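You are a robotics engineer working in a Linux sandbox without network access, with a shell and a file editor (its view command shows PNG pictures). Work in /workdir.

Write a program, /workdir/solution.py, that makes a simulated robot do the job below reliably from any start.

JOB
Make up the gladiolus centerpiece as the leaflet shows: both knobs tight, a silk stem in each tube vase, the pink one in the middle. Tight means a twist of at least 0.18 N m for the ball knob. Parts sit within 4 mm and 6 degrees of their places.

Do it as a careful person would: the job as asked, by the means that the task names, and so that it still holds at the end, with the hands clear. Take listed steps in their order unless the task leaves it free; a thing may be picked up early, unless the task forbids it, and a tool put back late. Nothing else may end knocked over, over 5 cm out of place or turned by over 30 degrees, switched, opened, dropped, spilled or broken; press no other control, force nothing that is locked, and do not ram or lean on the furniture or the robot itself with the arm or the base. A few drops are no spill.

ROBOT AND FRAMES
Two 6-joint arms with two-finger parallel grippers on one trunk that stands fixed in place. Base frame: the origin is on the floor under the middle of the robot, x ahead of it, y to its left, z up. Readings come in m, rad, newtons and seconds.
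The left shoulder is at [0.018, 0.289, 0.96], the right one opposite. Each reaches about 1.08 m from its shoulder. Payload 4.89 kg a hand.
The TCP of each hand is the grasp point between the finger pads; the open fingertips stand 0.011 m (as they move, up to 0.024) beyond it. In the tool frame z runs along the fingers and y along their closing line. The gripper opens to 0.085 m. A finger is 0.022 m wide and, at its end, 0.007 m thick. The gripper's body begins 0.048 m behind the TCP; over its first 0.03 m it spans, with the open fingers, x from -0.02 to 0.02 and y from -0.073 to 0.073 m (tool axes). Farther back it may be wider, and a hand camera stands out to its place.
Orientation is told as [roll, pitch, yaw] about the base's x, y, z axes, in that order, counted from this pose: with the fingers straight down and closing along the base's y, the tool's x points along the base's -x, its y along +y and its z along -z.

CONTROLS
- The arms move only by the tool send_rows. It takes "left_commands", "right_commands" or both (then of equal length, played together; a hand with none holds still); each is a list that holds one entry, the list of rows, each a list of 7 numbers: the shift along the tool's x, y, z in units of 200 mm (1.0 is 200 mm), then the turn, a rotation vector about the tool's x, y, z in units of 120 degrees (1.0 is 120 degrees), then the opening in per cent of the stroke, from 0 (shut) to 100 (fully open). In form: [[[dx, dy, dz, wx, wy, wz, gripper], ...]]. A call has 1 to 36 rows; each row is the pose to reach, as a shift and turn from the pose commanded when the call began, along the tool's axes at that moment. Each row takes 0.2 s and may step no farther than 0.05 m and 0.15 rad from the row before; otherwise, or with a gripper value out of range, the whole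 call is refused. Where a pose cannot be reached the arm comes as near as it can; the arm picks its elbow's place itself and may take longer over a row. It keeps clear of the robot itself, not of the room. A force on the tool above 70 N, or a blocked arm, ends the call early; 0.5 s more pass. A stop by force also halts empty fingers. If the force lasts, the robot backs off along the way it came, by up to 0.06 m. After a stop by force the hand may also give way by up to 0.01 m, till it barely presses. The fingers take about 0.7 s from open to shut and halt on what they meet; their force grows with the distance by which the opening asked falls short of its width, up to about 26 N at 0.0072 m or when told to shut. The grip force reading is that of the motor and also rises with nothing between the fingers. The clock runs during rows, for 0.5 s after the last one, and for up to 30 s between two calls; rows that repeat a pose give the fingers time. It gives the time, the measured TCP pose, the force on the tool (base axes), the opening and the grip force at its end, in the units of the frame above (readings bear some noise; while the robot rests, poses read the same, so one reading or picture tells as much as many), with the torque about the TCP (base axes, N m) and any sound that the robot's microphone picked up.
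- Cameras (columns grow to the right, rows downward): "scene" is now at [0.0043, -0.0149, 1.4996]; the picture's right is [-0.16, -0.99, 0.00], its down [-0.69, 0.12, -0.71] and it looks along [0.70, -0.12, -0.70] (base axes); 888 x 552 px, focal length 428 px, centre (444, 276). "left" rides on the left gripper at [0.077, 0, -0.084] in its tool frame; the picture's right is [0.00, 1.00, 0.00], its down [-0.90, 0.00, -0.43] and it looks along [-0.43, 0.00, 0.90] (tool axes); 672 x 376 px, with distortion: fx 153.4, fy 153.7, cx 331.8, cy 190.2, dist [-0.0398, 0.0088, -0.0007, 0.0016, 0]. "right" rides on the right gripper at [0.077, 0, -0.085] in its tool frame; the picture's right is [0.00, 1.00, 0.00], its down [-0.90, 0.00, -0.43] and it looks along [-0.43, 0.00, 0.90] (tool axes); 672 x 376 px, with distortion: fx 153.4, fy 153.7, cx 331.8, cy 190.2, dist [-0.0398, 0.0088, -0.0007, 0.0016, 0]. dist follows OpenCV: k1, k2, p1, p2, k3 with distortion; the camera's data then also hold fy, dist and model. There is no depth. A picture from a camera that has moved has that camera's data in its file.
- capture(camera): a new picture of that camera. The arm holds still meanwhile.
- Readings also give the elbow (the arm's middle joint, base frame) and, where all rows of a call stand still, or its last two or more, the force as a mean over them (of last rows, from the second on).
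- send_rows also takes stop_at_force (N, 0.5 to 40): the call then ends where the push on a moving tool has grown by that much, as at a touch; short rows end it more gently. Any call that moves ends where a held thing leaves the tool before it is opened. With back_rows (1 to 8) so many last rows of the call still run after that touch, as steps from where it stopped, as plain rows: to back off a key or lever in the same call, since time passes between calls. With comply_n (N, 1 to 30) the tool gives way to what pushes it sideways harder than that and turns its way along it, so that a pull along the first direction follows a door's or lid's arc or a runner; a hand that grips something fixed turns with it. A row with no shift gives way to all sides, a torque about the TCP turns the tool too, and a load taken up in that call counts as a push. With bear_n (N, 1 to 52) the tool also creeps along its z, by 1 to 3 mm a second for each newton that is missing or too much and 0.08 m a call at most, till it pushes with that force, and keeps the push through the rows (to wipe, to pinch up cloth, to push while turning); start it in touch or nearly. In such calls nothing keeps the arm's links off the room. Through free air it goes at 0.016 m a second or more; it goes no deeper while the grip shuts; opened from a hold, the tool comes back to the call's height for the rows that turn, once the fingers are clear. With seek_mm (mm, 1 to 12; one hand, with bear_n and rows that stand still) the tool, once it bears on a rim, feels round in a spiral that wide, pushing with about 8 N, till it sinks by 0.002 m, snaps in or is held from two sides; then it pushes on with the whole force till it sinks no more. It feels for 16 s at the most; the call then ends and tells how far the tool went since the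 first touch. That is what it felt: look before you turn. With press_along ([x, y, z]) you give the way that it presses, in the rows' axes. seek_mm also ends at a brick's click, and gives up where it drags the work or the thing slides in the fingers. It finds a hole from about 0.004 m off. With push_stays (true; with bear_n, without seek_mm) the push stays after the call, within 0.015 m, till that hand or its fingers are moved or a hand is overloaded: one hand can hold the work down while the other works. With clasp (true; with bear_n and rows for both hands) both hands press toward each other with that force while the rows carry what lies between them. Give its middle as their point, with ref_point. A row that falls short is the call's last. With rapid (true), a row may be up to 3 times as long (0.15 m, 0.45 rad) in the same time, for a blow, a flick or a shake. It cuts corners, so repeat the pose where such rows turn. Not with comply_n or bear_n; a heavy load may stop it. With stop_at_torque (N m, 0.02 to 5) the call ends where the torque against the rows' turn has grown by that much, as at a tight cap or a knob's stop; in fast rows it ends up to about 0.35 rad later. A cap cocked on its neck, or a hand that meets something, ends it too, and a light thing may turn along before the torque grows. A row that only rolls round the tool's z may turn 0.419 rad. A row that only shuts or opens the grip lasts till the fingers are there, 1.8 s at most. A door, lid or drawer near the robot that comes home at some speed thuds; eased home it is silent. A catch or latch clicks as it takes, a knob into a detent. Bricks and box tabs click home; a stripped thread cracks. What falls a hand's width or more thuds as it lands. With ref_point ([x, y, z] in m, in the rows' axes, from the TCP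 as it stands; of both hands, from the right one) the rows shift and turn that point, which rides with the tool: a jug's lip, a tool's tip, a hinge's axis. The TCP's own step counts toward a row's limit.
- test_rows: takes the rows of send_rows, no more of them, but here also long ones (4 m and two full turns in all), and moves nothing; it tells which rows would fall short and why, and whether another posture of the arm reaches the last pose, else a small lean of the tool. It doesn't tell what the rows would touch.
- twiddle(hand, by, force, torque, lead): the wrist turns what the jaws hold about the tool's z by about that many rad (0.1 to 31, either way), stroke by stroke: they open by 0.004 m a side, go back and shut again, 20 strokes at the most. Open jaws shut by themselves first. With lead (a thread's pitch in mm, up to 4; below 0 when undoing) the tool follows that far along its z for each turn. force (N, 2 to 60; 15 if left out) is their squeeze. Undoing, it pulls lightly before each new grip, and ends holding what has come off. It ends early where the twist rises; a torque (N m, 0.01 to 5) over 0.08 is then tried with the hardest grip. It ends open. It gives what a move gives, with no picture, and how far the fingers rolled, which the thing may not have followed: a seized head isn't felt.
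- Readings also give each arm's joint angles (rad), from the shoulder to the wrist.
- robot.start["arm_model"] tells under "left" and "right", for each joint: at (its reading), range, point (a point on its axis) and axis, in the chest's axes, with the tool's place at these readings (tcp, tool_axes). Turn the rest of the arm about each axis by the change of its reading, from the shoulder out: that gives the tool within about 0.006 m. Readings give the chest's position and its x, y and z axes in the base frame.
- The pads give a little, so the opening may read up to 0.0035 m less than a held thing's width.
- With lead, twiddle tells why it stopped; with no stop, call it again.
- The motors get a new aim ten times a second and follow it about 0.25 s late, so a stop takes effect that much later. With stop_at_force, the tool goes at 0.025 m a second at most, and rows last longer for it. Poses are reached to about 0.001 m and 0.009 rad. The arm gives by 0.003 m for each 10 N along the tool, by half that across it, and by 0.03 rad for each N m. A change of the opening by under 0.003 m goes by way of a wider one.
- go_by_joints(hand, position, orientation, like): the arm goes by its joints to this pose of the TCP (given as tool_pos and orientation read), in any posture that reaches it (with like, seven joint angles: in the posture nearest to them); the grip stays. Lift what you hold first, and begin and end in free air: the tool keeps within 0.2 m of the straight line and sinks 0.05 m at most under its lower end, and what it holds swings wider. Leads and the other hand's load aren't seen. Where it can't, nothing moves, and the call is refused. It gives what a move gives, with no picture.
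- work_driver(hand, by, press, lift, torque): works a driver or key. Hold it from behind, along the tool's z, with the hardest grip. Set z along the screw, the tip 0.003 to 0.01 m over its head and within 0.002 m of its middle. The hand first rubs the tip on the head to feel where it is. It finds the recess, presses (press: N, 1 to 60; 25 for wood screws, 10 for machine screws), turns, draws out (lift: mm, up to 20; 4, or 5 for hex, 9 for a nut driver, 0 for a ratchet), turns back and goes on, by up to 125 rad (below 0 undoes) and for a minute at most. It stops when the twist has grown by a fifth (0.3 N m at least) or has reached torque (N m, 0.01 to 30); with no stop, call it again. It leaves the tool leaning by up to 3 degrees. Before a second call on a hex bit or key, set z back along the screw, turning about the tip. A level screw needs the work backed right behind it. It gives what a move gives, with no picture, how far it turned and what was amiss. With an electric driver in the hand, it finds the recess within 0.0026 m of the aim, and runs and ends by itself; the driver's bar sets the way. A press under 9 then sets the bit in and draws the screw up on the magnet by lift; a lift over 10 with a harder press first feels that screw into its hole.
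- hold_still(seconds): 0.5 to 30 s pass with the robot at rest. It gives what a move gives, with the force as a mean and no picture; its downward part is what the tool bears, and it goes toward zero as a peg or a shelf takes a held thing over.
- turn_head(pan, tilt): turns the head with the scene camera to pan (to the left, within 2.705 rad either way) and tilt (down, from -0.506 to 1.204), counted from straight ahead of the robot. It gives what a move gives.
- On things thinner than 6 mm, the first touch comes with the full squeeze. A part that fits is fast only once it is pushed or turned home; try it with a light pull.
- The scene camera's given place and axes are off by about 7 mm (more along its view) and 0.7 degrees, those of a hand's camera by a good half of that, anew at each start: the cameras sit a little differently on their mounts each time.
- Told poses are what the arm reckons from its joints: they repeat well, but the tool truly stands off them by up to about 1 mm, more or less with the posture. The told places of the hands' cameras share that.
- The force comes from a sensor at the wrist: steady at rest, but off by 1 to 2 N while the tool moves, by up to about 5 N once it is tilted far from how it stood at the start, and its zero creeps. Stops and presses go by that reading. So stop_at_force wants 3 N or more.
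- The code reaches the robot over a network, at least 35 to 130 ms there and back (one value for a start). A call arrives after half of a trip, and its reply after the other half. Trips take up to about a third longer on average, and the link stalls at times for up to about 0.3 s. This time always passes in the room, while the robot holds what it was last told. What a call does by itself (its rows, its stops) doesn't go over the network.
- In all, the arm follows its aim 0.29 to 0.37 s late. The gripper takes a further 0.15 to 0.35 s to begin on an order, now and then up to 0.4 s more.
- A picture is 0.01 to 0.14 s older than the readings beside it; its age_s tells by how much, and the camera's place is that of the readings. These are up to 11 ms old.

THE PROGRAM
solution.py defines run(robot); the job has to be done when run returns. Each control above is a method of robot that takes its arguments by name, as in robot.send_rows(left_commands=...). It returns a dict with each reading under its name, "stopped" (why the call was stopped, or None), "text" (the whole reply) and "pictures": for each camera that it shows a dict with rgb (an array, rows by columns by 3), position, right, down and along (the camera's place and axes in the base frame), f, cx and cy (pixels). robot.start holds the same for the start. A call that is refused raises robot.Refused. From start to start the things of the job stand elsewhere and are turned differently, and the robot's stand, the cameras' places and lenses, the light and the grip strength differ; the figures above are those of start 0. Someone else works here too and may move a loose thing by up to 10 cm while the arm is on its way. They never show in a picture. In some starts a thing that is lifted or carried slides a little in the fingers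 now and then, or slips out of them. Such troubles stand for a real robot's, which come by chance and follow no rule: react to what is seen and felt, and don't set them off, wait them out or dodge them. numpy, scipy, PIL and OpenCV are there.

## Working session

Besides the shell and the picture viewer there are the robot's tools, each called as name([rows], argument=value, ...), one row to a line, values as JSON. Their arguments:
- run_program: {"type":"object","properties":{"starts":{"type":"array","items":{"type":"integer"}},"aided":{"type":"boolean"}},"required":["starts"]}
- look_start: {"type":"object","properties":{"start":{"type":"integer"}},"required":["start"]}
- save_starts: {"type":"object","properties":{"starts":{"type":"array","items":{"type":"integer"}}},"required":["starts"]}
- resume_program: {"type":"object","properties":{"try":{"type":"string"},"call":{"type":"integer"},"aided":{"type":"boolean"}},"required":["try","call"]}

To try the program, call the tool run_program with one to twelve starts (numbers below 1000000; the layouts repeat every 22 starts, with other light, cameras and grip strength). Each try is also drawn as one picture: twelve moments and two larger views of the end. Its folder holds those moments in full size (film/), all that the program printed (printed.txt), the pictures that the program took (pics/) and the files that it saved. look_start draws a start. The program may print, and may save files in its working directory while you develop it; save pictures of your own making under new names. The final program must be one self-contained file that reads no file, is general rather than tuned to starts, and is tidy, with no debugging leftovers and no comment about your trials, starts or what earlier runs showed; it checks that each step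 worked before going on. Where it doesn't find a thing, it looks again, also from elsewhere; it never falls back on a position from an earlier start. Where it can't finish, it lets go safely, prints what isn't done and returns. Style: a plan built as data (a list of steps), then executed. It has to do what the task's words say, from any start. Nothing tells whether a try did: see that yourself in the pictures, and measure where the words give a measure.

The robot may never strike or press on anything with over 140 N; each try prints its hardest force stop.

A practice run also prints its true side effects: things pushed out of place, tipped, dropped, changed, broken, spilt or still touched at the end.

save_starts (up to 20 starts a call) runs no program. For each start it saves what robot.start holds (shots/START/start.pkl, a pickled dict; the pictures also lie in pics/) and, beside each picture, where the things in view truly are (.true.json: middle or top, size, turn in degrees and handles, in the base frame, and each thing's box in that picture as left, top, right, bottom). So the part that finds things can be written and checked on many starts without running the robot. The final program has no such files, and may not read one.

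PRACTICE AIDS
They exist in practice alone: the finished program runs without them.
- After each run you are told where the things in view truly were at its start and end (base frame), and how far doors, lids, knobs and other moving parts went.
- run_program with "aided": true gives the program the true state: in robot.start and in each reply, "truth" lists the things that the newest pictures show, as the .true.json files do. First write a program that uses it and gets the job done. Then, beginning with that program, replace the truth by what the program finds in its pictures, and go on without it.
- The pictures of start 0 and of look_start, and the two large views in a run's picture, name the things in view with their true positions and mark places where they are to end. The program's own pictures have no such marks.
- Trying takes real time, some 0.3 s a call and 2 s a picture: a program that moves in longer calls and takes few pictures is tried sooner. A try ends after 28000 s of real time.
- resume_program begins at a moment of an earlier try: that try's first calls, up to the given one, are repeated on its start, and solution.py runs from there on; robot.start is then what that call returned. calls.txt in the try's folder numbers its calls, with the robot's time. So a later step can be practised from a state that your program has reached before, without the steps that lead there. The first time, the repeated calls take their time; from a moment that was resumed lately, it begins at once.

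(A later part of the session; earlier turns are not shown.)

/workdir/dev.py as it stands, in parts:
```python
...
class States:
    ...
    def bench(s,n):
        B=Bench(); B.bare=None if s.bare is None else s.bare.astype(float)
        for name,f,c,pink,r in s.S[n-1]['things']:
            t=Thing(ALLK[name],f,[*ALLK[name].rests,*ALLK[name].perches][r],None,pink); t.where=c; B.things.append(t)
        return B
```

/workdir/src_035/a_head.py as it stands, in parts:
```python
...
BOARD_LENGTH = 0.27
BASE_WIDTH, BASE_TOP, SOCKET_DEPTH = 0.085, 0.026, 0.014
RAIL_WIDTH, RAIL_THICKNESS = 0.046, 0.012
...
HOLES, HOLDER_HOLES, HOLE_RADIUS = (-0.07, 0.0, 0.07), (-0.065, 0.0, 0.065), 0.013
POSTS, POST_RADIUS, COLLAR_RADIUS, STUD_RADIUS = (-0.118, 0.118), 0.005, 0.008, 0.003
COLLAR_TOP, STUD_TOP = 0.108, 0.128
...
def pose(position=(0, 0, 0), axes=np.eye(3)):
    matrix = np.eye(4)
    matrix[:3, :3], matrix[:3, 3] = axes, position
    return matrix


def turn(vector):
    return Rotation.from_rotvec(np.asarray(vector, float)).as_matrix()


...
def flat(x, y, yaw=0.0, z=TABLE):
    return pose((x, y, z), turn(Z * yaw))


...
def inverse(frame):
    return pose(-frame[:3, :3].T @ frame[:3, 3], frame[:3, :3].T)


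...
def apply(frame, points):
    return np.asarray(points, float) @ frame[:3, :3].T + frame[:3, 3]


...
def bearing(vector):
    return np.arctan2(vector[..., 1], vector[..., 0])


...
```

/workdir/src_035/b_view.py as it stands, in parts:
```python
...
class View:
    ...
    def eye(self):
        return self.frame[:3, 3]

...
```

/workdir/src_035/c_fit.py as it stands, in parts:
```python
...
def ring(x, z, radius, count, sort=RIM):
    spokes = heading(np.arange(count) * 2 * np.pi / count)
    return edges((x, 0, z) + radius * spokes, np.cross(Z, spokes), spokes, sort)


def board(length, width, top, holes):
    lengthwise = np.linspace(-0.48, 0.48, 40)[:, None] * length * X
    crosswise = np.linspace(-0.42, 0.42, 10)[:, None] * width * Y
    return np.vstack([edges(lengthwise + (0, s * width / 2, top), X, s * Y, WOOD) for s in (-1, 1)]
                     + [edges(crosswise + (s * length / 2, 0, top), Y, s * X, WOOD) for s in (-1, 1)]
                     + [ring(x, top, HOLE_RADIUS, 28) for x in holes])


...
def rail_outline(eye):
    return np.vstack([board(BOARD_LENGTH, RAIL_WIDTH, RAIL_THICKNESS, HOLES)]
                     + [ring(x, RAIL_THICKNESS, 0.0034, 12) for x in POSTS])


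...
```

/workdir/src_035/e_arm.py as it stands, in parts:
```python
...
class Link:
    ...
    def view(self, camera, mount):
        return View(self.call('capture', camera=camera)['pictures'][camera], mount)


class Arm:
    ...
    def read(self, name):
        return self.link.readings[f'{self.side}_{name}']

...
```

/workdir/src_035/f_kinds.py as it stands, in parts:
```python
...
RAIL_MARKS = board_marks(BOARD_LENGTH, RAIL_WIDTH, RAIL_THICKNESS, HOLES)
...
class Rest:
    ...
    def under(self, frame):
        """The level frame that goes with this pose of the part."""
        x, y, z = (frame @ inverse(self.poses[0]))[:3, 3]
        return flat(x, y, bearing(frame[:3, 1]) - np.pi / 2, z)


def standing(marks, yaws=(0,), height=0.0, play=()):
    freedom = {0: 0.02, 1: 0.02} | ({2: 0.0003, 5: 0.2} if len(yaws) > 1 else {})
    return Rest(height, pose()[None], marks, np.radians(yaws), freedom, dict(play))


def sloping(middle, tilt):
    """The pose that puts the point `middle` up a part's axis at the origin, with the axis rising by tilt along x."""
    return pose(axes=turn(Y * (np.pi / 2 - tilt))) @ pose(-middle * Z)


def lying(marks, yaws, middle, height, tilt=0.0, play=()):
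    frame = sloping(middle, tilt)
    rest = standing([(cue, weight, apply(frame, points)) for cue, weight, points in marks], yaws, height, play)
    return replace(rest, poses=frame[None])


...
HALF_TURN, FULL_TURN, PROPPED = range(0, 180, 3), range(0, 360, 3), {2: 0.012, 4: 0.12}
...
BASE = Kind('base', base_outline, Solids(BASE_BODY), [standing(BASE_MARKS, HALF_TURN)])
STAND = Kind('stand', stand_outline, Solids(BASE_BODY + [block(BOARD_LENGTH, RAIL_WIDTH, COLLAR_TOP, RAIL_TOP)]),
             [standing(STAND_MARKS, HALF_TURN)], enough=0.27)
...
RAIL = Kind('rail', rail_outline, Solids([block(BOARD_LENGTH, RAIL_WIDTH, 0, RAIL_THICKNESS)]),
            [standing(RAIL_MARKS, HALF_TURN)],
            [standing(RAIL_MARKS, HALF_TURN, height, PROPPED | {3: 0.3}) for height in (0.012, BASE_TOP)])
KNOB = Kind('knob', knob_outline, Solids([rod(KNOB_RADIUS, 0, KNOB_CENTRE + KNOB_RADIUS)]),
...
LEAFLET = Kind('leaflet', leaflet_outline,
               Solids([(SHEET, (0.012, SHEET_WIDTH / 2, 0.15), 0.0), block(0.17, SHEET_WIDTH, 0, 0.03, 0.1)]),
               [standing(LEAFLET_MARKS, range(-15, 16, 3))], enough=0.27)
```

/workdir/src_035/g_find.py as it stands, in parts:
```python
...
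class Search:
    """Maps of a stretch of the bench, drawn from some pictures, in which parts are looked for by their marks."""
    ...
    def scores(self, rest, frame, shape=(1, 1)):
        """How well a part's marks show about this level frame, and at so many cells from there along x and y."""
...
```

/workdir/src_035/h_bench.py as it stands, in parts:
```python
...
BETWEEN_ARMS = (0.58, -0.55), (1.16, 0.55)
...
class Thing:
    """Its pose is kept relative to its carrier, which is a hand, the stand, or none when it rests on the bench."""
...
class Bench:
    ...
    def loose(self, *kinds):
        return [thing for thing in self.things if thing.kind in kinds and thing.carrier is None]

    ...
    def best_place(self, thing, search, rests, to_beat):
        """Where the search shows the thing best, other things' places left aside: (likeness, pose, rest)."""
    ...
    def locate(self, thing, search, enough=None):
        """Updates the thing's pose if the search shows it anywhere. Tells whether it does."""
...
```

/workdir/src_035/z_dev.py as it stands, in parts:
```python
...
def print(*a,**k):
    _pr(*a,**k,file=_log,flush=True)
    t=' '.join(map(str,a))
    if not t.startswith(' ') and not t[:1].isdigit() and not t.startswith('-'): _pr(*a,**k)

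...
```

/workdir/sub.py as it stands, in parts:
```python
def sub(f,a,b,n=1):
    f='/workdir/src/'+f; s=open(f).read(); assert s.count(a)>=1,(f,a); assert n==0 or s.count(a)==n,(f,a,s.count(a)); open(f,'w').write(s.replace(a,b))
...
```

View /workdir/v/sheet.png

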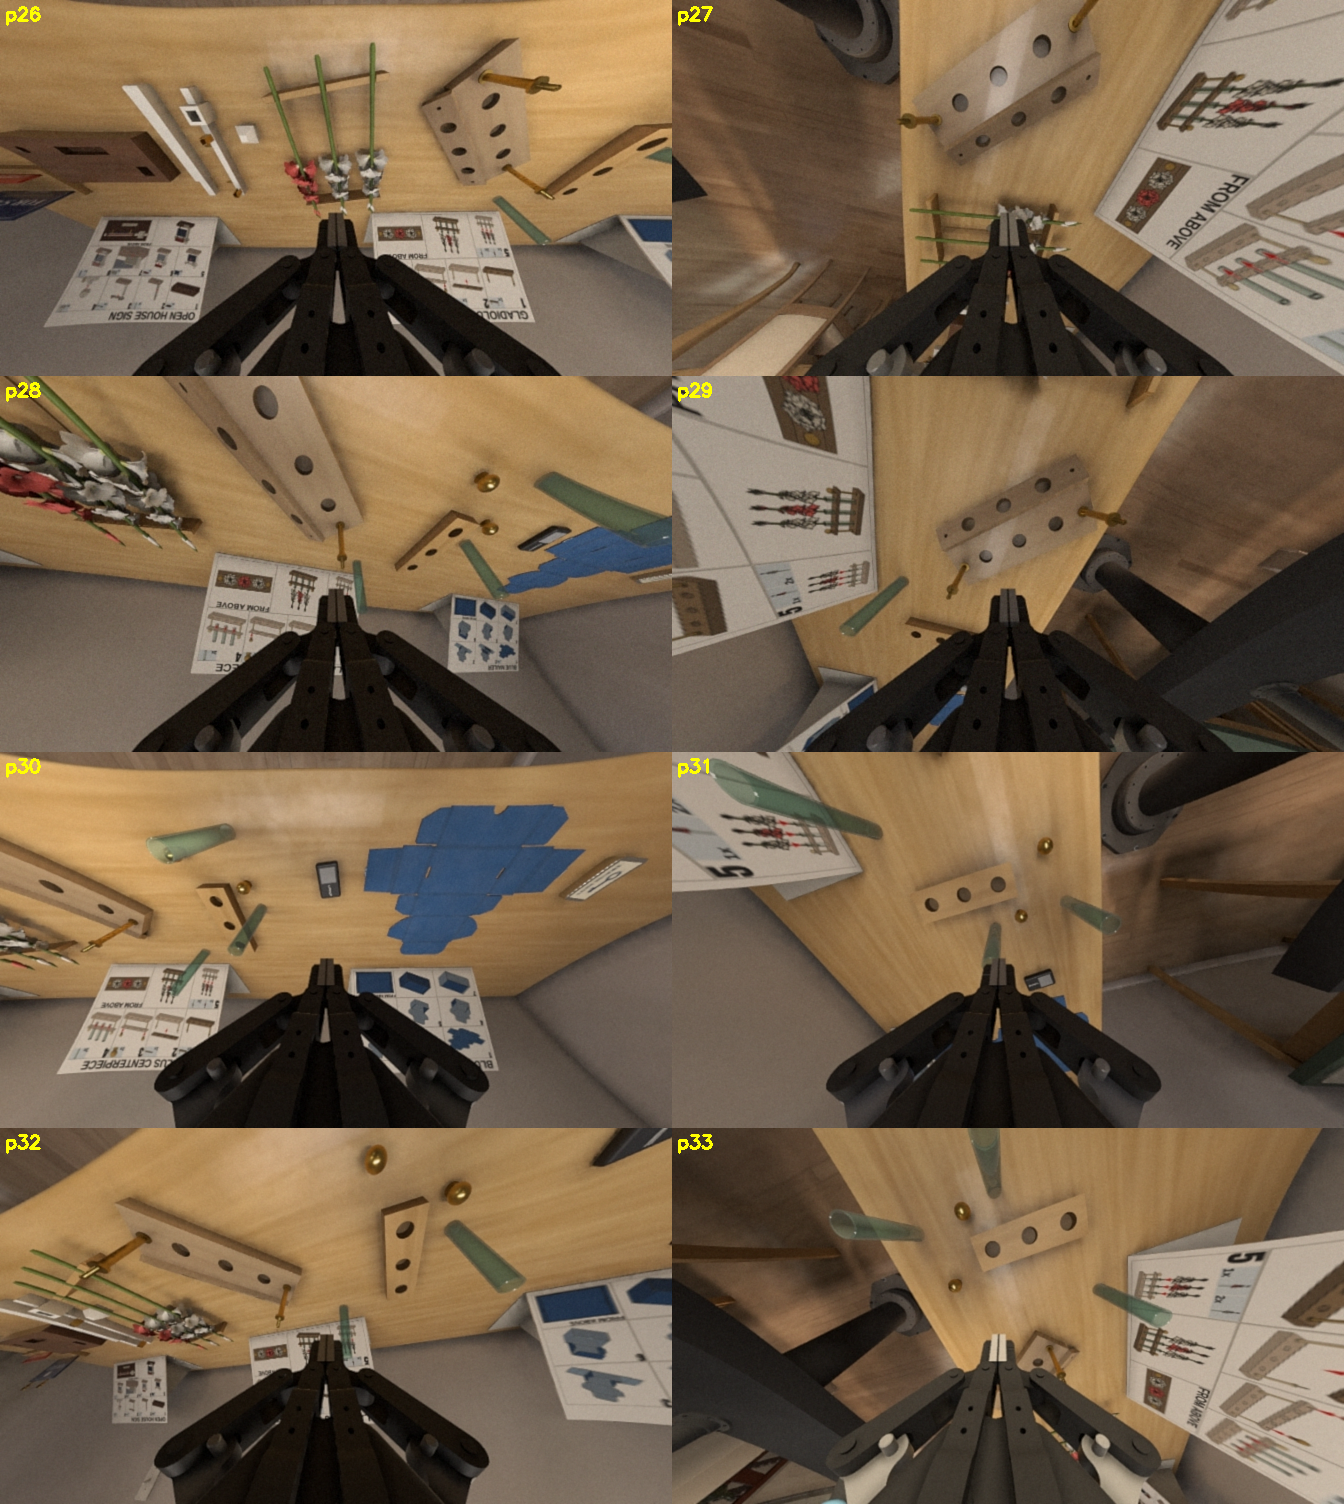

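```bash
cd /workdir; for r in 032 033 034 035; do for d in runs/${r}_start*; do n=$(grep -v '^ \|^[0-9]' $d/log.txt | grep -v '^end\|^The center' | sed 's/^[^:]*: //' | sort | uniq -c | tr -s ' ' | tr '\n' ';'); [ -n "$n" ] && echo "$d $n" | cut -c6-260; done; done; cat t13.py | head -60; cat x_drop.py | head -60
```

```text
032_start11  2 the knob has slipped out of the left hand; 3 the knob has slipped out of the right hand; 1 the right arm was stopped on its way; 1 the tube vase does not go through the rail;
032_start12  1 the right hand got no proper grip on the knob; 1 the tube vase has slipped out of the right hand;
032_start16  4 no such stem is in sight; 1 put a white stem in the near vase; clear the hands and look the centerpiece over; 1 the knob has slipped out of the right hand; 1 the stem does not show in its seat; 5 the stem is no longer in sight;
032_start20  1 no such tube vase is in sight;
032_start7  1 the knob has slipped out of the right hand;
033_start19  2 the stem does not go into its vase;
033_start2  1 no hand can get at the tube vase; 14 no such tube vase is in sight; 1 stand a tube vase in the near hole; put a white stem in the far vase; put the pink stem in the middle vase; put a white stem in the near vase; clear the hands and look the
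033_start3  1 the rail has slipped out of the right hand;
034_start44  1 the tube vase has slipped out of the right hand;
034_start45  1 the knob has slipped out of the right hand; 1 the rail has slipped out of the right hand; 5 the stem does not go into its vase;
034_start46  1 the tube vase is not down in its socket;
034_start50  1 the knob has slipped out of the left hand; 1 the tube vase is not down in its socket;
034_start52  1 the knob is not where it was; 1 the tube vase is not down in its socket;
034_start54  1 the stem does not go into its vase; 1 the tube vase has slipped out of the left hand;
035_start57  1 the stem does not show in its seat;
035_start58  1 the rail has slipped out of the right hand; 1 the stem does not show in its seat;
035_start59  1 the rail does not show on the posts; 1 the stem does not show in its seat;
035_start60  1 the knob is not where it was;
035_start61  1 the tube vase does not show in its seat;
035_start62  1 the rail has slipped out of the right hand;
035_start65  15 something is in the way of the right hand; 2 the knob has slipped out of the right hand; 1 the knob is not where it was; 2 there is nowhere to put the knob down;
035_start67  14 no such rail is in sight; 1 set the rail on the posts; screw a knob onto the far post; tighten the far knob; screw a knob onto the near post; tighten the near knob; stand a tube vase in the far hole; stand a tube vase in the middle hole; s
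exec(open('dev.py').read())
import sys,time
class FakeArm(Arm):
    def __init__(s,side):
        s.side=side; s.inward=1 if side=='right' else -1; s.root=np.array([.06,-.42*s.inward,.96]); s.opening=.05; s.load=None
        s.aim=pose((.45,-.63*s.inward,1.15),tool_axes())
    frame=property(lambda s:s.aim); width=property(lambda s:.025)
def desc(c):
    g=c.grip; G=c.grasp; return '%s c%.1f p%.2f%s'%(c.arm.side[0],c.cost,np.arccos(min(1,-G[2,2])),' x%.3f r%.2f'%(g[0,3],g[2,1]) if c.thing.kind is RAIL else '')
def load(s):
    B=Bench()
    if s.startswith('d'):
        B.bare,th=pickle.load(open(f'v/drop{s[1:]}.pkl','rb')); B.bare=B.bare.astype(float)
        for n,f,r,pink,on in th:
            k=ALLK[n]; t=Thing(k,f,[*k.rests,*k.perches][r],None,pink); t.on=on; B.things.append(t)
        st=B.loose(BASE,STAND)[0]
        for t in B.things:
            if t.on: t.put(t.frame,st)
    else:
        B.bare,th,st=pickle.load(open(f'v/bench{s}.pkl','rb'))
        B.things=[Thing(ALLK[n],f,ALLK[n].rests[0]) for n,f in th]
    return B
def dry(s,look=True):
    B=load(s); arms=FakeArm('right'),FakeArm('left'); P=Planner(arms,B); out=[]
    def go(arm,goal):
        w=P.route(arm,goal); fr=trace([arm.aim]+w,.02,.1); sl,gap,h=margins(arm,fr,arm.balls,B.solids())
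        if gap.min()<.01: out.append('(gap %.3f)'%gap.min())
        arm.aim=goal
    def bring(parts,place):
        for k in range(5):
            t0=time.time(); c=cheapest(P.carry(t,place) for t in parts); a=c.arm; t=c.thing; dt=time.time()-t0
            if not np.isfinite(c.cost): raise Failed('no way '+t.kind.name+str(np.round(t.frame[:3,3],3)))
            out.append(('F%.1f '%t.frame[2,2] if is_fallen(t.kind,t.frame) else '')+desc(c)+('' if c.place is place else ' via(%.2f,%.2f,%s)'%(*c.place.frame[:2,3],'up' if c.place.rest is READY[t.kind] else 'lie'))+(' %.0fs'%dt if dt>3 else ''))
            G=c.grasp; a.opening=HANDLING[t.kind].opening
            go(a,within_reach(a,backed(G,.11))); a.aim=G; t.put(t.frame@c.spin,a); a.load=t; a.aim=shifted(G,.04*Z)
            cost,spin=P.aim_at(a,c.place); end=c.place.frame@spin@inverse(t.local)
            if not np.isfinite(cost): raise Failed('aim')
            if c.place is place and look:
                v=loadpic(picpath('027',56),None,HANDLING[t.kind].width); old=t.local; t.put(v.tool@old); t.cover(v,2); t.local,t.carrier=old,a
                hv=shifted(end,c.place.rise*Z); lo=P.lookout(a,v,hv,base); go(a,lo)
            go(a,shifted(end,c.place.rise*Z)); t.put(c.place.frame); a.load=None; a.aim=backed(end,.06); t.rest=c.place.rest or t.rest
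            if c.place is place: return t
        raise Failed('loop')
    base=B.loose(BASE,STAND)[0]
    def side(t):
        a,f=P.side_view(t); l=inverse(base.frame)@f; out.append('sv %s(%.2f %.2f)'%(a.side[0],l[1,3],l[2,3])); a.opening=0; go(a,f)
    def free(kind): return [n for n in ((0,-1) if kind is KNOB else (0,1,-1)) if not any(t.kind is kind and t.carrier is base and abs(t.local[0,3]-Seat(kind,n).local[0,3])<.02 for t in B.things)]
    try:
        if base.kind is BASE:
            B.things.remove(bring(B.loose(RAIL),Place(base.frame@pose(COLLAR_TOP*Z),rise=.044))); base.kind=STAND
        if not P.is_handy(base):
            c=P.slide(base); out.append('slide '+desc(c)+str(np.round([*(c.place.frame-base.frame)[:2,3],wrap(yaw_of(c.place.frame)-yaw_of(base.frame))],2))); base.put(c.place.frame)
            if not P.is_handy(base): out.append('NOT HANDY')
        if len(free(KNOB))==2 and base.frame[:3,0]@(base.middle-arms[0].root)>0: base.put(base.frame@spun(np.pi))
        out.append('K')
        for n in free(KNOB):
            t=bring(B.loose(KNOB),Place(base.frame@Seat(KNOB,n).local,rise=.034)); t.put(t.frame,base); side(t); out.append('turn '+desc(P.regrip(t,TURNING)))
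        out.append('T')
        for n in free(TUBE): t=bring(B.loose(TUBE),Place(base.frame@Seat(TUBE,n).local,rise=.133)); t.put(t.frame,base); side(t)
        out.append('S')

def run(robot):
    job = Job(robot); _L[0]=job.link; _J[0]=job
    rng=np.random.default_rng(int(abs(robot.start['left_tool_pos'][0])*1e4))
    job.find_parts()
    drop_rail=rng.random()<.4
    if not drop_rail: job.mount_rail()
    seats={RAIL:(pose(COLLAR_TOP*Z),.024),KNOB:(pose((POSTS[0],0,RAIL_TOP)),.012),TUBE:(pose((0,0,TUBE_SEAT)),.112),STEM:(pose((0,0,.037)),.132)}
    for kind in [STEM,TUBE,KNOB]+[RAIL]*drop_rail:
        try:
            seat,entry=seats[kind]; place=Place(job.stand.frame@seat,entry+.02)
            arm=job.fetch(job.bench.loose(kind),place); view=job.sight(arm)
            cost,spin=job.planner.aim_at(arm,place)
            goal=job.planner.lookout(arm,view,shifted(place.frame@spin,place.rise*Z)@inverse(arm.load.local),job.stand)
            fr=trace([arm.aim]+job.planner.route(arm,goal),.025,.09); k=max(1,int(len(fr)*rng.uniform(.1,.9)))
            arm.send(fr[:k]); t=arm.load; print('drop',kind.name,k,len(fr),np.round(t.middle,3)); arm.load=None; job.bench.things.remove(t)
            arm.send([arm.aim]*4,.06); arm.move(within_reach(arm,shifted(arm.aim,.06*Z)))
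        except Failed as e:
            print('failed',e)
            for a in job.arms: a.load=None
    n0=_pics[0]; views=[v for arm in job.arms for v in job.sweep(arm)]+[job.overview()]
    T=job.link.readings['truth']; T=T['things'] if isinstance(T,dict) else T
    pickle.dump((n0,_pics[0],T),open('drop.pkl','wb'))
    for t in T:
        if t['name']=='tube vase' and t['centre'][2]<.79 and t['centre'][2]>.7:
            arm=job.arms[t['centre'][1]>0]
            for h,yaw in ((.2,0),(.16,1.2)):
                try: job.travel(arm,within_reach(arm,pose(np.add(t['centre'],(-.04,0,h)),tool_axes(yaw))),.044); arm.look()
                except Failed as e: print('failed',e)
    job.park(*job.arms)
```

```bash
cd /workdir
cat > p1.py <<'EOF'
from sub import *
sub('c_fit.py','''    return np.vstack([board(BOARD_LENGTH, RAIL_WIDTH, RAIL_THICKNESS, HOLES)]
                     + [ring(x, RAIL_THICKNESS, 0.0034, 12) for x in POSTS])''','''    face = RAIL_THICKNESS * (eye[2] > 0)
    return np.vstack([board(BOARD_LENGTH, RAIL_WIDTH, face, HOLES)] + [ring(x, face, 0.0034, 12) for x in POSTS])''')
sub('f_kinds.py','''        x, y, z = (frame @ inverse(self.poses[0]))[:3, 3]
        return flat(x, y, bearing(frame[:3, 1]) - np.pi / 2, z)''','''        level = frame @ inverse(self.poses[0])
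        return flat(*level[:2, 3], bearing(level[:3, 1]) - np.pi / 2, level[2, 3])''')
sub('f_kinds.py','''def lying(marks, yaws, middle, height, tilt=0.0, play=()):
    frame = sloping(middle, tilt)
    rest = standing([(cue, weight, apply(frame, points)) for cue, weight, points in marks], yaws, height, play)
    return replace(rest, poses=frame[None])
''','''def posed(frame, marks, yaws, height, play):
    rest = standing([(cue, weight, apply(frame, points)) for cue, weight, points in marks], yaws, height, play)
    return replace(rest, poses=frame[None])


def lying(marks, yaws, middle, height, tilt=0.0, play=()):
    return posed(sloping(middle, tilt), marks, yaws, height, play)


def propped_rail(height, roll=0.0, pitch=0.0):
    yaws = FULL_TURN if roll or pitch else HALF_TURN
    return posed(pose(axes=turn((roll, pitch, 0))), RAIL_MARKS, yaws, height, PROPPED | {3: 0.3})
''')
sub('f_kinds.py','''            [standing(RAIL_MARKS, HALF_TURN, height, PROPPED | {3: 0.3}) for height in (0.012, BASE_TOP)])''','''            [propped_rail(0.012), propped_rail(BASE_TOP), propped_rail(0.013, 0.6), propped_rail(0.02, 1.05),
             propped_rail(0.023, 1.57), propped_rail(BASE_TOP + 0.021, 1.2), propped_rail(0.06, pitch=0.45),
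             propped_rail(COLLAR_TOP + 0.01)])''')
EOF
python3 p1.py; cat sub.py; cat t31.py | head -20
cat > t80.py <<'EOF'
exec(open('t36.py').read().split("if __name__=='__main__':\n  for s")[0])
def rails(run,ns):
    S=States(run); V=[S.view(n) for n in ns]; B=S.bench(ns[0]); B.things=[t for t in B.things if t.kind in(BASE,STAND,LEAFLET)]
    near=Search(V,*BETWEEN_ARMS); B.locate(B.loose(BASE,STAND)[0],near)
    t=Thing(RAIL,pose(),RAIL.rests[0])
    for i,r in enumerate([*RAIL.rests,*RAIL.perches]):
        t0=time.time(); b=B.best_place(t,near,[r],.05); 
        print(i,'%.2f'%b[0],b[1] is not None and (np.round(b[1][:3,3],3),np.round(Rotation.from_matrix(b[1][:3,:3]).as_euler('ZYX'),2),'score %.2f'%near.scores(r,r.under(b[1])).item()),'%.1fs'%(time.time()-t0))
    return S,V,B
if __name__=='__main__':
    for a in sys.argv[1:]:
        run,n=a.split(':'); print(a); rails(run,range(int(n),int(n)+9))
EOF
python3 t80.py 035_start67:26 035_start67:35 035_start67:13
```

```text
def sub(f,a,b,n=1):
    f='/workdir/src/'+f; s=open(f).read(); assert s.count(a)>=1,(f,a); assert n==0 or s.count(a)==n,(f,a,s.count(a)); open(f,'w').write(s.replace(a,b))
def between(f,a,b,new):
    f='/workdir/src/'+f; s=open(f).read(); i=s.index(a); j=s.index(b,i) if b else len(s); open(f,'w').write(s[:i]+new+s[j:])
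exec(open('dev.py').read())
def crops(run,ns,p,half=.04,size=240):
    S=States(run); out=[]
    for n in ns:
        if n>len(S.S): continue
        v=S.view(n); c=v.project(np.array(p)); r=v.focal[0]*half/norm(v.eye-p)
        if not v.shows(c[None])[0]: continue
        M=np.array([[size/2/r,0,size/2-c[0]*size/2/r],[0,size/2/r,size/2-c[1]*size/2/r]])
        im=cv2.warpAffine(cv2.imread(S.files[n-1]),M,(size,size),flags=cv2.INTER_CUBIC); cv2.putText(im,'p%d %.2f'%(n,norm(v.eye-p)),(3,14),0,.45,(255,0,0),1); out.append(im)
    return out
def grid(ims,cols=7,out='v/a.png'):
    ims=list(ims)
    while len(ims)%cols: ims.append(0*ims[0])
    cv2.imwrite(out,np.vstack([np.hstack(ims[i:i+cols]) for i in range(0,len(ims),cols)]))
if __name__=='__main__':
    grid(crops('030_start7',range(56,75),(.727,.2,.753))[:14]+crops('030_start12',range(21,32),(.688,.049,.753))[:7]+crops('030_start12',range(50,59),(.635,.113,.753))[:7])
035_start67:26
0 0.12 (array([1.071, 0.514, 0.74 ]), array([1.57, 0.  , 0.  ]), 'score 0.38') 0.9s
1 0.16 (array([ 0.803, -0.218,  0.749]), array([ 0.78, -0.  ,  0.23]), 'score 0.36') 0.6s
2 0.10 (array([ 1.006, -0.059,  0.768]), array([ 2.05, -0.03,  0.08]), 'score 0.40') 1.3s
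3 0.41 (array([ 0.802, -0.218,  0.753]), array([0.78, 0.  , 0.61]), 'score 0.52') 2.0s
4 0.17 (array([ 0.8  , -0.216,  0.757]), array([0.77, 0.01, 1.06]), 'score 0.49') 2.3s
5 0.10 (array([ 0.794, -0.21 ,  0.763]), array([0.78, 0.01, 1.61]), 'score 0.42') 0.8s
6 0.08 (array([ 1.028, -0.045,  0.787]), array([-0.87,  0.04,  1.03]), 'score 0.35') 2.3s
7 0.12 (array([1.004, 0.545, 0.796]), array([-1.1 ,  0.45, -0.13]), 'score 0.41') 6.1s
8 0.07 (array([ 1.146, -0.234,  0.858]), array([ 0.22, -0.  , -0.04]), 'score 0.25') 1.0s
035_start67:35
0 0.11 (array([1.071, 0.512, 0.74 ]), array([1.57, 0.  , 0.  ]), 'score 0.37') 1.0s
1 0.00 False 0.2s
2 0.09 (array([ 1.003, -0.06 ,  0.765]), array([ 2.15, -0.02, -0.03]), 'score 0.39') 1.5s
3 0.42 (array([ 0.802, -0.218,  0.753]), array([0.78, 0.  , 0.61]), 'score 0.52') 2.3s
4 0.16 (array([ 0.8  , -0.216,  0.757]), array([0.77, 0.  , 1.08]), 'score 0.50') 2.3s
5 0.13 (array([ 1.031, -0.095,  0.769]), array([ 1.58, -0.  ,  1.49]), 'score 0.39') 2.9s
6 0.07 (array([ 1.027, -0.045,  0.785]), array([-0.84, -0.01,  1.21]), 'score 0.31') 3.4s
7 0.16 (array([ 0.863, -0.454,  0.802]), array([ 0.17,  0.46, -0.03]), 'score 0.40') 6.7s
8 0.06 (array([ 1.017, -0.299,  0.855]), array([ 0.2 ,  0.01, -0.11]), 'score 0.25') 0.3s
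035_start67:13
0 0.86 (array([ 0.774, -0.004,  0.74 ]), array([0.1, 0. , 0. ]), 'score 0.92') 0.7s
1 0.00 False 0.2s
2 0.00 False 1.5s
3 0.57 (array([ 0.774, -0.004,  0.739]), array([-3.05, -0.  ,  0.  ]), 'score 0.61') 3.0s
4 0.18 (array([0.773, 0.   , 0.751]), array([0.1 , 0.01, 0.81]), 'score 0.58') 2.7s
5 0.14 (array([ 0.773, -0.012,  0.761]), array([-3.05, -0.  ,  1.56]), 'score 0.59') 0.7s
6 0.07 (array([ 1.012, -0.056,  0.789]), array([2.19, 0.02, 1.16]), 'score 0.33') 2.7s
7 0.13 (array([ 0.859, -0.391,  0.797]), array([ 0.19,  0.45, -0.03]), 'score 0.38') 7.1s
8 0.08 (array([ 1.139, -0.241,  0.863]), array([ 0.15, -0.05, -0.03]), 'score 0.26') 1.3s
```

```bash
cd /workdir; grep -n "" runs/035_start65/log.txt | grep -v "best " | sed -n 18,75p | cut -c1-175; cat t63.py
```

```text
34: 116.7 STEP screw a knob onto the far post call 43 cpu 14
35: 116.7  take stand right c0.0 p0.00 x0.000 r0.00 (0.8252 -0.1939 0.7400 y-1.5) -> (0.7752 -0.1939 0.7400 y-10.7) cpu 15
36: 130.4   confirm p16 stand True a0.81 n226 d0.4 (0.8255 -0.1937 0.7400 y-1.4)
37: 135.2   confirm p17 stand True a0.74 n220 d0.3 (0.8254 -0.1937 0.7402 y-1.5)
38: 140.7   gripped w0.0459 32.9 [-0.1  0.7  0.6] call 50
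39: 149.6   confirm p18 stand True a0.81 n220 d2.2 (0.7774 -0.1941 0.7403 y-10.5)
40: 149.6  take knob right c2.3 p0.00 x0.000 r0.00 (0.7548 -0.0512 0.7400 y0.0) -> (0.8934 -0.2157 0.8603 y169.5) cpu 16
41: 154.2   confirm p19 knob True a0.83 n37 d0.4 (0.7545 -0.0510 0.7400 y0.0)
42: 161.5   confirm p20 knob True a0.81 n39 d0.1 (0.7546 -0.0510 0.7400 y0.0)
43: 166.3   gripped w0.0243 32.6 [-0.3  0.1  0.7] call 62
44: 169.5   in hand p21 a0.18 n15 [0. 0. 0.] [0. 0. 0.] 
45: 177.1   in hand p22 a0.30 n15 [0. 0. 0.] [0. 0. 0.] 
46: 177.1   confirm p22 stand True a0.83 n206 d0.9 (0.7767 -0.1942 0.7403 y169.5)
47: 181.1   in hand p23 a0.23 n10 [0. 0. 0.] [0. 0. 0.] 
48: 181.1   confirm p23 stand True a0.84 n220 d0.3 (0.7769 -0.1943 0.7400 y169.6)
49: 182.9   !! call 69 stopped in row 5 (right hand): the force on the tool changed by as much as was asked; the commanded pose now l [0.449, 0.63, 1.1498] [0.8922, -0.2152, 0
50:screw a knob onto the far post: something is in the way of the right hand
51: 182.9   in hand p24 a0.40 n10 [ 2.4 -0.   1.6] [-0. -2.  0.] 
52: 186.9   in hand p25 a0.17 n10 [ 2.4 -0.   1.6] [-0. -2.  0.] 
53: 186.9   confirm p25 stand True a0.84 n206 d0.2 (0.7769 -0.1941 0.7401 y169.5)
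54: 190.9   in hand p26 a0.32 n10 [ 2.4 -0.   1.6] [-0. -2.  0.] 
55: 190.9   confirm p26 stand True a0.80 n225 d0.0 (0.7769 -0.1941 0.7401 y169.5)
56: 192.6   !! call 75 stopped in row 5 (right hand): the force on the tool changed by as much as was asked; the commanded pose now l [0.449, 0.63, 1.1499] [0.8911, -0.2179, 0
57:screw a knob onto the far post: something is in the way of the right hand
58: 200.0   in hand p27 a0.18 n10 [ 2.4 -0.   1.6] [-0. -2.  0.] 
59: 202.7   !! call 78 stopped in row 10 (right hand): the force on the tool changed by as much as was asked; the commanded pose now  [0.449, 0.63, 1.1498] [0.659, 0.085, 0.79
60:while emptying the hand: something is in the way of the right hand
61: 205.6   in hand p28 a0.21 n10 [ 2.4 -0.   1.6] [-0. -2.  0.] 
62: 208.2   !! call 81 stopped in row 10 (right hand): the force on the tool changed by as much as was asked; the commanded pose now  [0.449, 0.63, 1.1498] [0.6735, 0.0391, 0.
63:while emptying the hand: something is in the way of the right hand
64: 211.1   in hand p29 a0.11 n10 [ 2.4 -0.   1.6] [-0. -2.  0.] 
65: 213.7   !! call 84 stopped in row 10 (right hand): the force on the tool changed by as much as was asked; the commanded pose now  [0.449, 0.63, 1.1498] [0.6881, -0.0054, 0
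66:while emptying the hand: something is in the way of the right hand
67: 217.4   in hand p30 a0.21 n10 [ 2.4 -0.   1.6] [-0. -2.  0.] 
68: 219.9   !! call 87 stopped in row 10 (right hand): the force on the tool changed by as much as was asked; the commanded pose now  [0.449, 0.63, 1.1499] [0.6879, 0.1142, 0.
69:while emptying the hand: something is in the way of the right hand
70:screw a knob onto the far post: there is nowhere to put the knob down
71: 219.9   in hand p31 a0.26 n10 [ 2.4 -0.   1.6] [-0. -2.  0.] 
72: 226.4   in hand p32 a0.26 n10 [ 2.4 -0.   1.6] [-0. -2.  0.] 
73: 226.4   confirm p32 stand True a0.85 n206 d0.1 (0.7768 -0.1941 0.7401 y169.6)
74: 230.5   in hand p33 a0.36 n10 [ 2.1 -0.   1.4] [-0. -2.  0.] 
75: 230.5   confirm p33 stand True a0.82 n220 d0.1 (0.7768 -0.1942 0.7401 y169.5)
76: 232.1   !! call 93 stopped in row 4 (right hand): the force on the tool changed by as much as was asked; the commanded pose now l [0.449, 0.63, 1.1498] [0.8906, -0.2175, 0
77:screw a knob onto the far post: something is in the way of the right hand
78: 239.6   in hand p34 a0.23 n10 [ 2.1 -0.   1.4] [-0. -2.  0.] 
79: 242.2   !! call 96 stopped in row 10 (right hand): the force on the tool changed by as much as was asked; the commanded pose now  [0.449, 0.63, 1.1498] [0.6578, 0.0836, 0.
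80:while emptying the hand: something is in the way of the right hand
81: 245.1   in hand p35 a0.25 n10 [ 2.1 -0.   1.4] [-0. -2.  0.] 
82: 247.7   !! call 99 stopped in row 10 (right hand): the force on the tool changed by as much as was asked; the commanded pose now  [0.449, 0.63, 1.1498] [0.6734, 0.0398, 0.
83:while emptying the hand: something is in the way of the right hand
84: 250.6   in hand p36 a0.18 n10 [ 2.1 -0.   1.4] [-0. -2.  0.] 
85: 253.2   !! call 102 stopped in row 10 (right hand): the force on the tool changed by as much as was asked; the commanded pose now  [0.449, 0.63, 1.1498] [0.6891, -0.0055, 
86:while emptying the hand: something is in the way of the right hand
87: 256.9   in hand p37 a0.21 n10 [ 2.1 -0.   1.4] [-0. -2.  0.] 
88: 259.6   !! call 105 stopped in row 10 (right hand): the force on the tool changed by as much as was asked; the commanded pose now  [0.449, 0.63, 1.1498] [0.6882, 0.1143, 0
89:while emptying the hand: something is in the way of the right hand
90:screw a knob onto the far post: there is nowhere to put the knob down
91: 259.6   in hand p38 a0.18 n10 [ 2.1 -0.   1.4] [-0. -2.  0.] 
exec(open('dev.py').read())
import sys
S=States(sys.argv[1]); ims=[]; crop=tuple(map(int,sys.argv[3].split(','))); k=int(sys.argv[4])
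for n in map(int,sys.argv[2].split(',')):
    v=S.view(n); B=S.bench(n); im=draw(v,k=k,crop=crop); im2=im.copy()
    for t in B.things:
        if t.where in('left','right'):
            for q in v.project(apply(t.frame,t.kind.outline(apply(inverse(t.frame),v.eye))[:,:3])): cv2.circle(im2,(int((q[0]+.5-crop[0])*k),int((q[1]+.5-crop[1])*k)),1,(0,0,255),-1)
    cv2.putText(im,'p%d'%n,(5,20),0,.6,(0,255,255),2); ims.append(np.vstack([im,im2]))
cv2.imwrite('v/a.png',np.hstack(ims))
```

```bash
cd /workdir; python3 t63.py 035_start65 21,22,23,27,36 292,160,372,260 4; grep -n "in hand\|slipped\|gripped\|STEP" runs/035_start65/log.txt | sed -n 28,90p | cut -c1-120
```

```text
92: 266.1   in hand p39 a0.14 n10 [ 2.1 -0.   1.4] [-0. -2.  0.] 
94: 270.3   in hand p40 a0.30 n10 [ 2.1 -0.   1.4] [-0. -2.  0.] 
98: 279.4   in hand p41 a0.19 n10 [ 2.1 -0.   1.4] [-0. -2.  0.] 
101: 284.9   in hand p42 a0.25 n10 [ 2.1 -0.   1.4] [-0. -2.  0.] 
104: 290.4   in hand p43 a0.20 n10 [ 2.1 -0.   1.4] [-0. -2.  0.] 
108:while emptying the hand: the knob has slipped out of the right hand
123: 377.1   gripped w0.0248 32.4 [ 0.4 -0.7  1.3] call 150
124: 384.7   in hand p55 a0.75 n12 [-0.4  0.2  0.6] [ 0.  3. -0.] 
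129: 426.0   gripped w0.0248 33.8 [-0.2  0.1  0.6] call 168
130: 429.3   in hand p58 a0.72 n14 [ 0.1  0.  -0.3] [ 0. -1.  0.] 
131: 435.6   in hand p59 a0.78 n14 [-0.7  0.   0.2] [0. 2. 0.] 
133: 439.6   in hand p60 a0.76 n13 [-0.4  0.2  0. ] [0. 1. 0.] 
142: 615.6 STEP tighten the far knob call 191 cpu 36
146: 635.6   gripped w0.0248 32.7 [ 1.5 -0.2  1.3] call 202
147: 0.06/10 0.05/10 0.09/10 0.11/11 0.16/9 0.14/10 0.17/10 0.22/10 0.22/9 0.27/10 657.6 STEP screw a knob onto the near
151: 678.2   gripped w0.0248 33.2 [ 0.8  0.9 -0.3] call 225
152: 688.6   in hand p67 a0.56 n14 [-1.1  0.1  0.1] [ 0. -1.  0.] 
174: 808.1   gripped w0.0257 32.7 [0.4 0.4 1.5] call 272
177:screw a knob onto the near post: the knob has slipped out of the right hand
191: 899.5   gripped w0.0257 32.5 [0.3 0.4 1.4] call 303
192: 913.1   in hand p93 a0.79 n15 [ 0.9 -0.  -1.8] [ -0. -13.  -0.] 
197: 944.8   gripped w0.0251 32.8 [-0.3  0.1  0.6] call 321
198: 948.0   in hand p96 a0.79 n15 [-0.3  0.3  0.8] [ 0.  3. -0.] 
199: 951.9   in hand p97 a0.74 n15 [-0.1  0.2  0.4] [ 0.  1. -0.] 
201: 955.7   in hand p98 a0.79 n15 [-0.3  0.3  0.8] [ 0.  3. -0.] 
210:1128.2 STEP tighten the near knob call 342 cpu 69
214:1148.3   gripped w0.0251 32.6 [ 0.8 -0.2  1. ] call 353
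215: 0.08/12 0.06/12 0.10/11 0.12/12 0.15/12 0.20/12 0.22/11 0.20/111167.3 STEP stand a tube vase in the far hole call 3
219:1184.2   gripped w0.0248 32.5 [0.6 0.3 0.8] call 374
220:1187.5   in hand p105 a0.81 n78 [0.3 0.3 0.7] [-0. -8. -0.] 
221:1192.6   in hand p106 a0.85 n77 [ 0.4  0.4 -0.1] [-0.  5. -0.] 
223:1196.5   in hand p107 a0.82 n77 [0.1 0.5 0.3] [ 1.  3. -0.] 
226:1202.7   in hand p108 a0.74 n54 [-1.7  0.6  0.5] [ 1. 12. -0.] 
232:1221.6 STEP stand a tube vase in the middle hole call 393 cpu 70
236:1240.2   gripped w0.0248 32.6 [1.2 0.1 2.3] call 402
237:1243.5   in hand p113 a0.74 n82 [ 2.2  0.1 -0.5] [ 0. -8. -0.] 
238:1250.0   in hand p114 a0.72 n82 [ 2.2  0.1 -0.4] [  1. -12.   0.] 
240:1253.9   in hand p115 a0.71 n82 [ 2.1  0.2 -0.5] [ 0. -9. -0.] 
243:1263.7   in hand p116 a0.59 n56 [0.3 0.2 0.8] [ 1.  4. -0.] 
249:1287.2 STEP stand a tube vase in the near hole call 427 cpu 72
253:1308.5   gripped w0.0248 32.7 [0.5 1.7 0.5] call 434
254:1311.8   in hand p121 a0.80 n77 [2.2 0.2 0.1] [ -1. -10.  -0.] 
255:1321.0   in hand p122 a0.61 n78 [ 2.8  0.2 -0.6] [ 1. -8. -0.] 
257:1325.0   in hand p123 a0.65 n77 [ 2.5  0.3 -0.5] [ 1. -9. -0.] 
260:1335.0   in hand p124 a0.65 n52 [ 0.8  0.5 -0.2] [ 2.  3. -0.] 
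267:1362.8 STEP put a white stem in the far vase call 459 cpu 74
271:1378.0   gripped w0.0076 32.7 [-0.5  0.7  1. ] call 466
272:1381.3   in hand p129 a0.91 n52 [-0.6 -0.2 -0.4] [1. 1. 0.] 
273:1386.7   in hand p130 a0.93 n52 [-1.4 -0.1 -0.5] [1. 5. 0.] 
275:1392.5   in hand p131 a0.91 n52 [-0.8 -0.1 -1. ] [1. 4. 0.] 
277:1405.9   in hand p132 a0.00 n0 [-0.8 -0.1 -1. ] [1. 4. 0.] 
283:1417.4 STEP put the pink stem in the middle vase call 483 cpu 75
287:1430.6   gripped w0.0073 32.8 [-0.8  0.1 -0.3] call 489
288:1433.8   in hand p137 a0.93 n52 [-0.6  0.1 -0.1] [-0.  0. -0.] 
289:1444.5   in hand p138 a0.76 n52 [-3.4  0.2 -4.9] [ 2. 13. -0.] JUMP
291:1450.5   in hand p139 a0.88 n54 [-3.4  0.1 -4.5] [ 1. 13. -0.] 
293:1464.3   in hand p140 a0.00 n0 [-3.4  0.1 -4.5] [ 1. 13. -0.] 
299:1475.5 STEP put a white stem in the near vase call 507 cpu 76
303:1491.7   gripped w0.0073 32.8 [-0.1  0.3 -0.4] call 515
304:1494.9   in hand p145 a0.93 n52 [-0.9  1.2 -0.2] [ 4.  3. -0.] 
305:1501.1   in hand p146 a0.93 n52 [-0.5  1.2 -0.5] [ 4.  1. -0.] 
307:1506.0   in hand p147 a0.70 n52 [-1.1  1.3  0. ] [ 5.  5. -0.] 
309:1519.8   in hand p148 a0.00 n0 [-1.1  1.3  0. ] [ 5.  5. -0.] 
```

View /workdir/v/a.png

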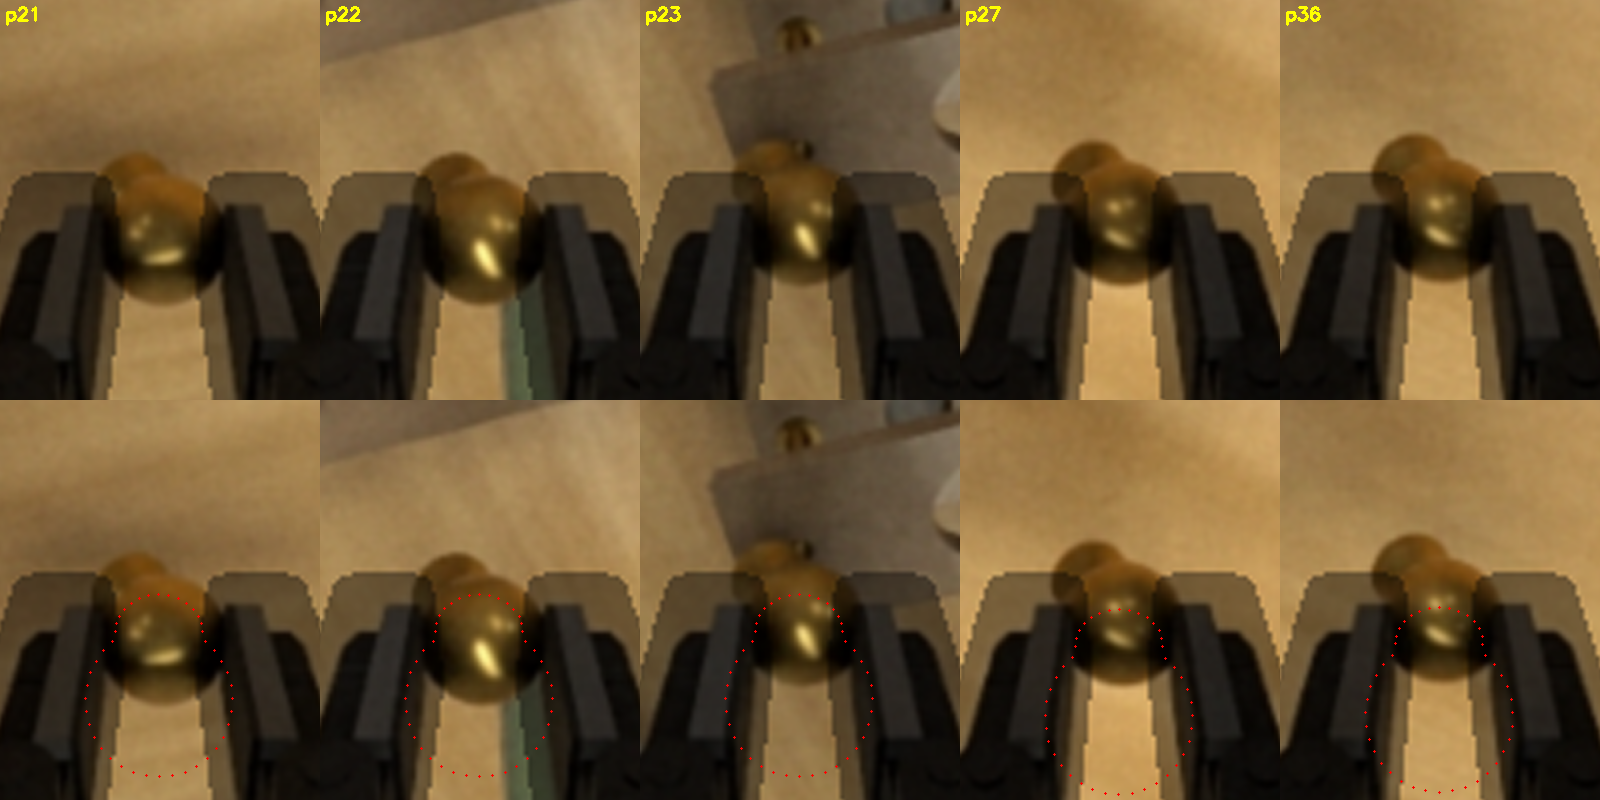

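```bash
cd /workdir; for d in runs/035_start*; do echo -n "${d:9} "; grep "stalk\|in place p.* stem" $d/log.txt | sed 's/ *stalk //; s/.*in place \(p[0-9]*\) stem \([A-Za-z]*\).*/[\1 \2]/' | tr '\n' ' '; echo; done; cat t74.py
```

```text
start56 0.62 0.3 [p68 True] 0.36 0.31 [p76 True] 0.41 0.31 [p84 True] 
start57 0.46 0.18 [p68 True] 0.49 0.18 [p76 True] None 0.15 [p84 False] 0.33 None None 0.35 None None [p90 True] 
start58 0.47 0.19 [p81 True] 0.51 0.2 [p89 True] None 0.19 [p97 False] 0.36 None None 0.24 None None [p103 True] 
start59 0.59 0.18 [p77 True] 0.57 0.18 [p85 True] None 0.21 [p93 False] 0.22 0.31 None None 0.41 None 0.37 [p100 True] 
start60 0.57 0.24 [p79 True] 0.55 0.24 [p87 True] 0.59 0.21 [p95 True] 
start61 0.45 0.21 [p77 True] 0.36 0.22 [p85 True] 0.4 0.24 [p93 True] 
start62 0.3 0.25 [p82 True] 0.4 0.24 [p90 True] 0.33 0.16 [p98 True] 
start63 0.55 0.24 [p65 True] 0.55 0.22 [p73 True] 0.6 0.2 [p81 True] 
start64 0.4 0.25 [p65 True] 0.45 0.17 [p73 True] 0.55 0.17 [p81 True] 
start65 0.35 0.17 [p134 True] 0.34 0.2 [p142 True] None 0.23 [p150 True] 
start67 
start71 0.44 0.19 [p68 True] 0.51 0.19 [p76 True] None 0.23 [p84 True] 
exec(open('dev.py').read())
ims=[]
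for run,n in [a.split(':') for a in __import__('sys').argv[1:]]:
    im=cv2.imread(picpath(run,int(n))); im=cv2.resize(im,(739,414),interpolation=cv2.INTER_CUBIC); cv2.putText(im,run+' p'+n,(5,20),0,.6,(0,255,255),2); ims.append(im)
while len(ims)%2: ims.append(0*ims[0])
cv2.imwrite('v/sheet.png',np.vstack([np.hstack(ims[i:i+2]) for i in range(0,len(ims),2)]))
```

```bash
cd /workdir; python3 t74.py 035_start57:83 035_start57:84 035_start58:96 035_start58:97 035_start56:83 035_start56:84
```

```text
(no output)
```

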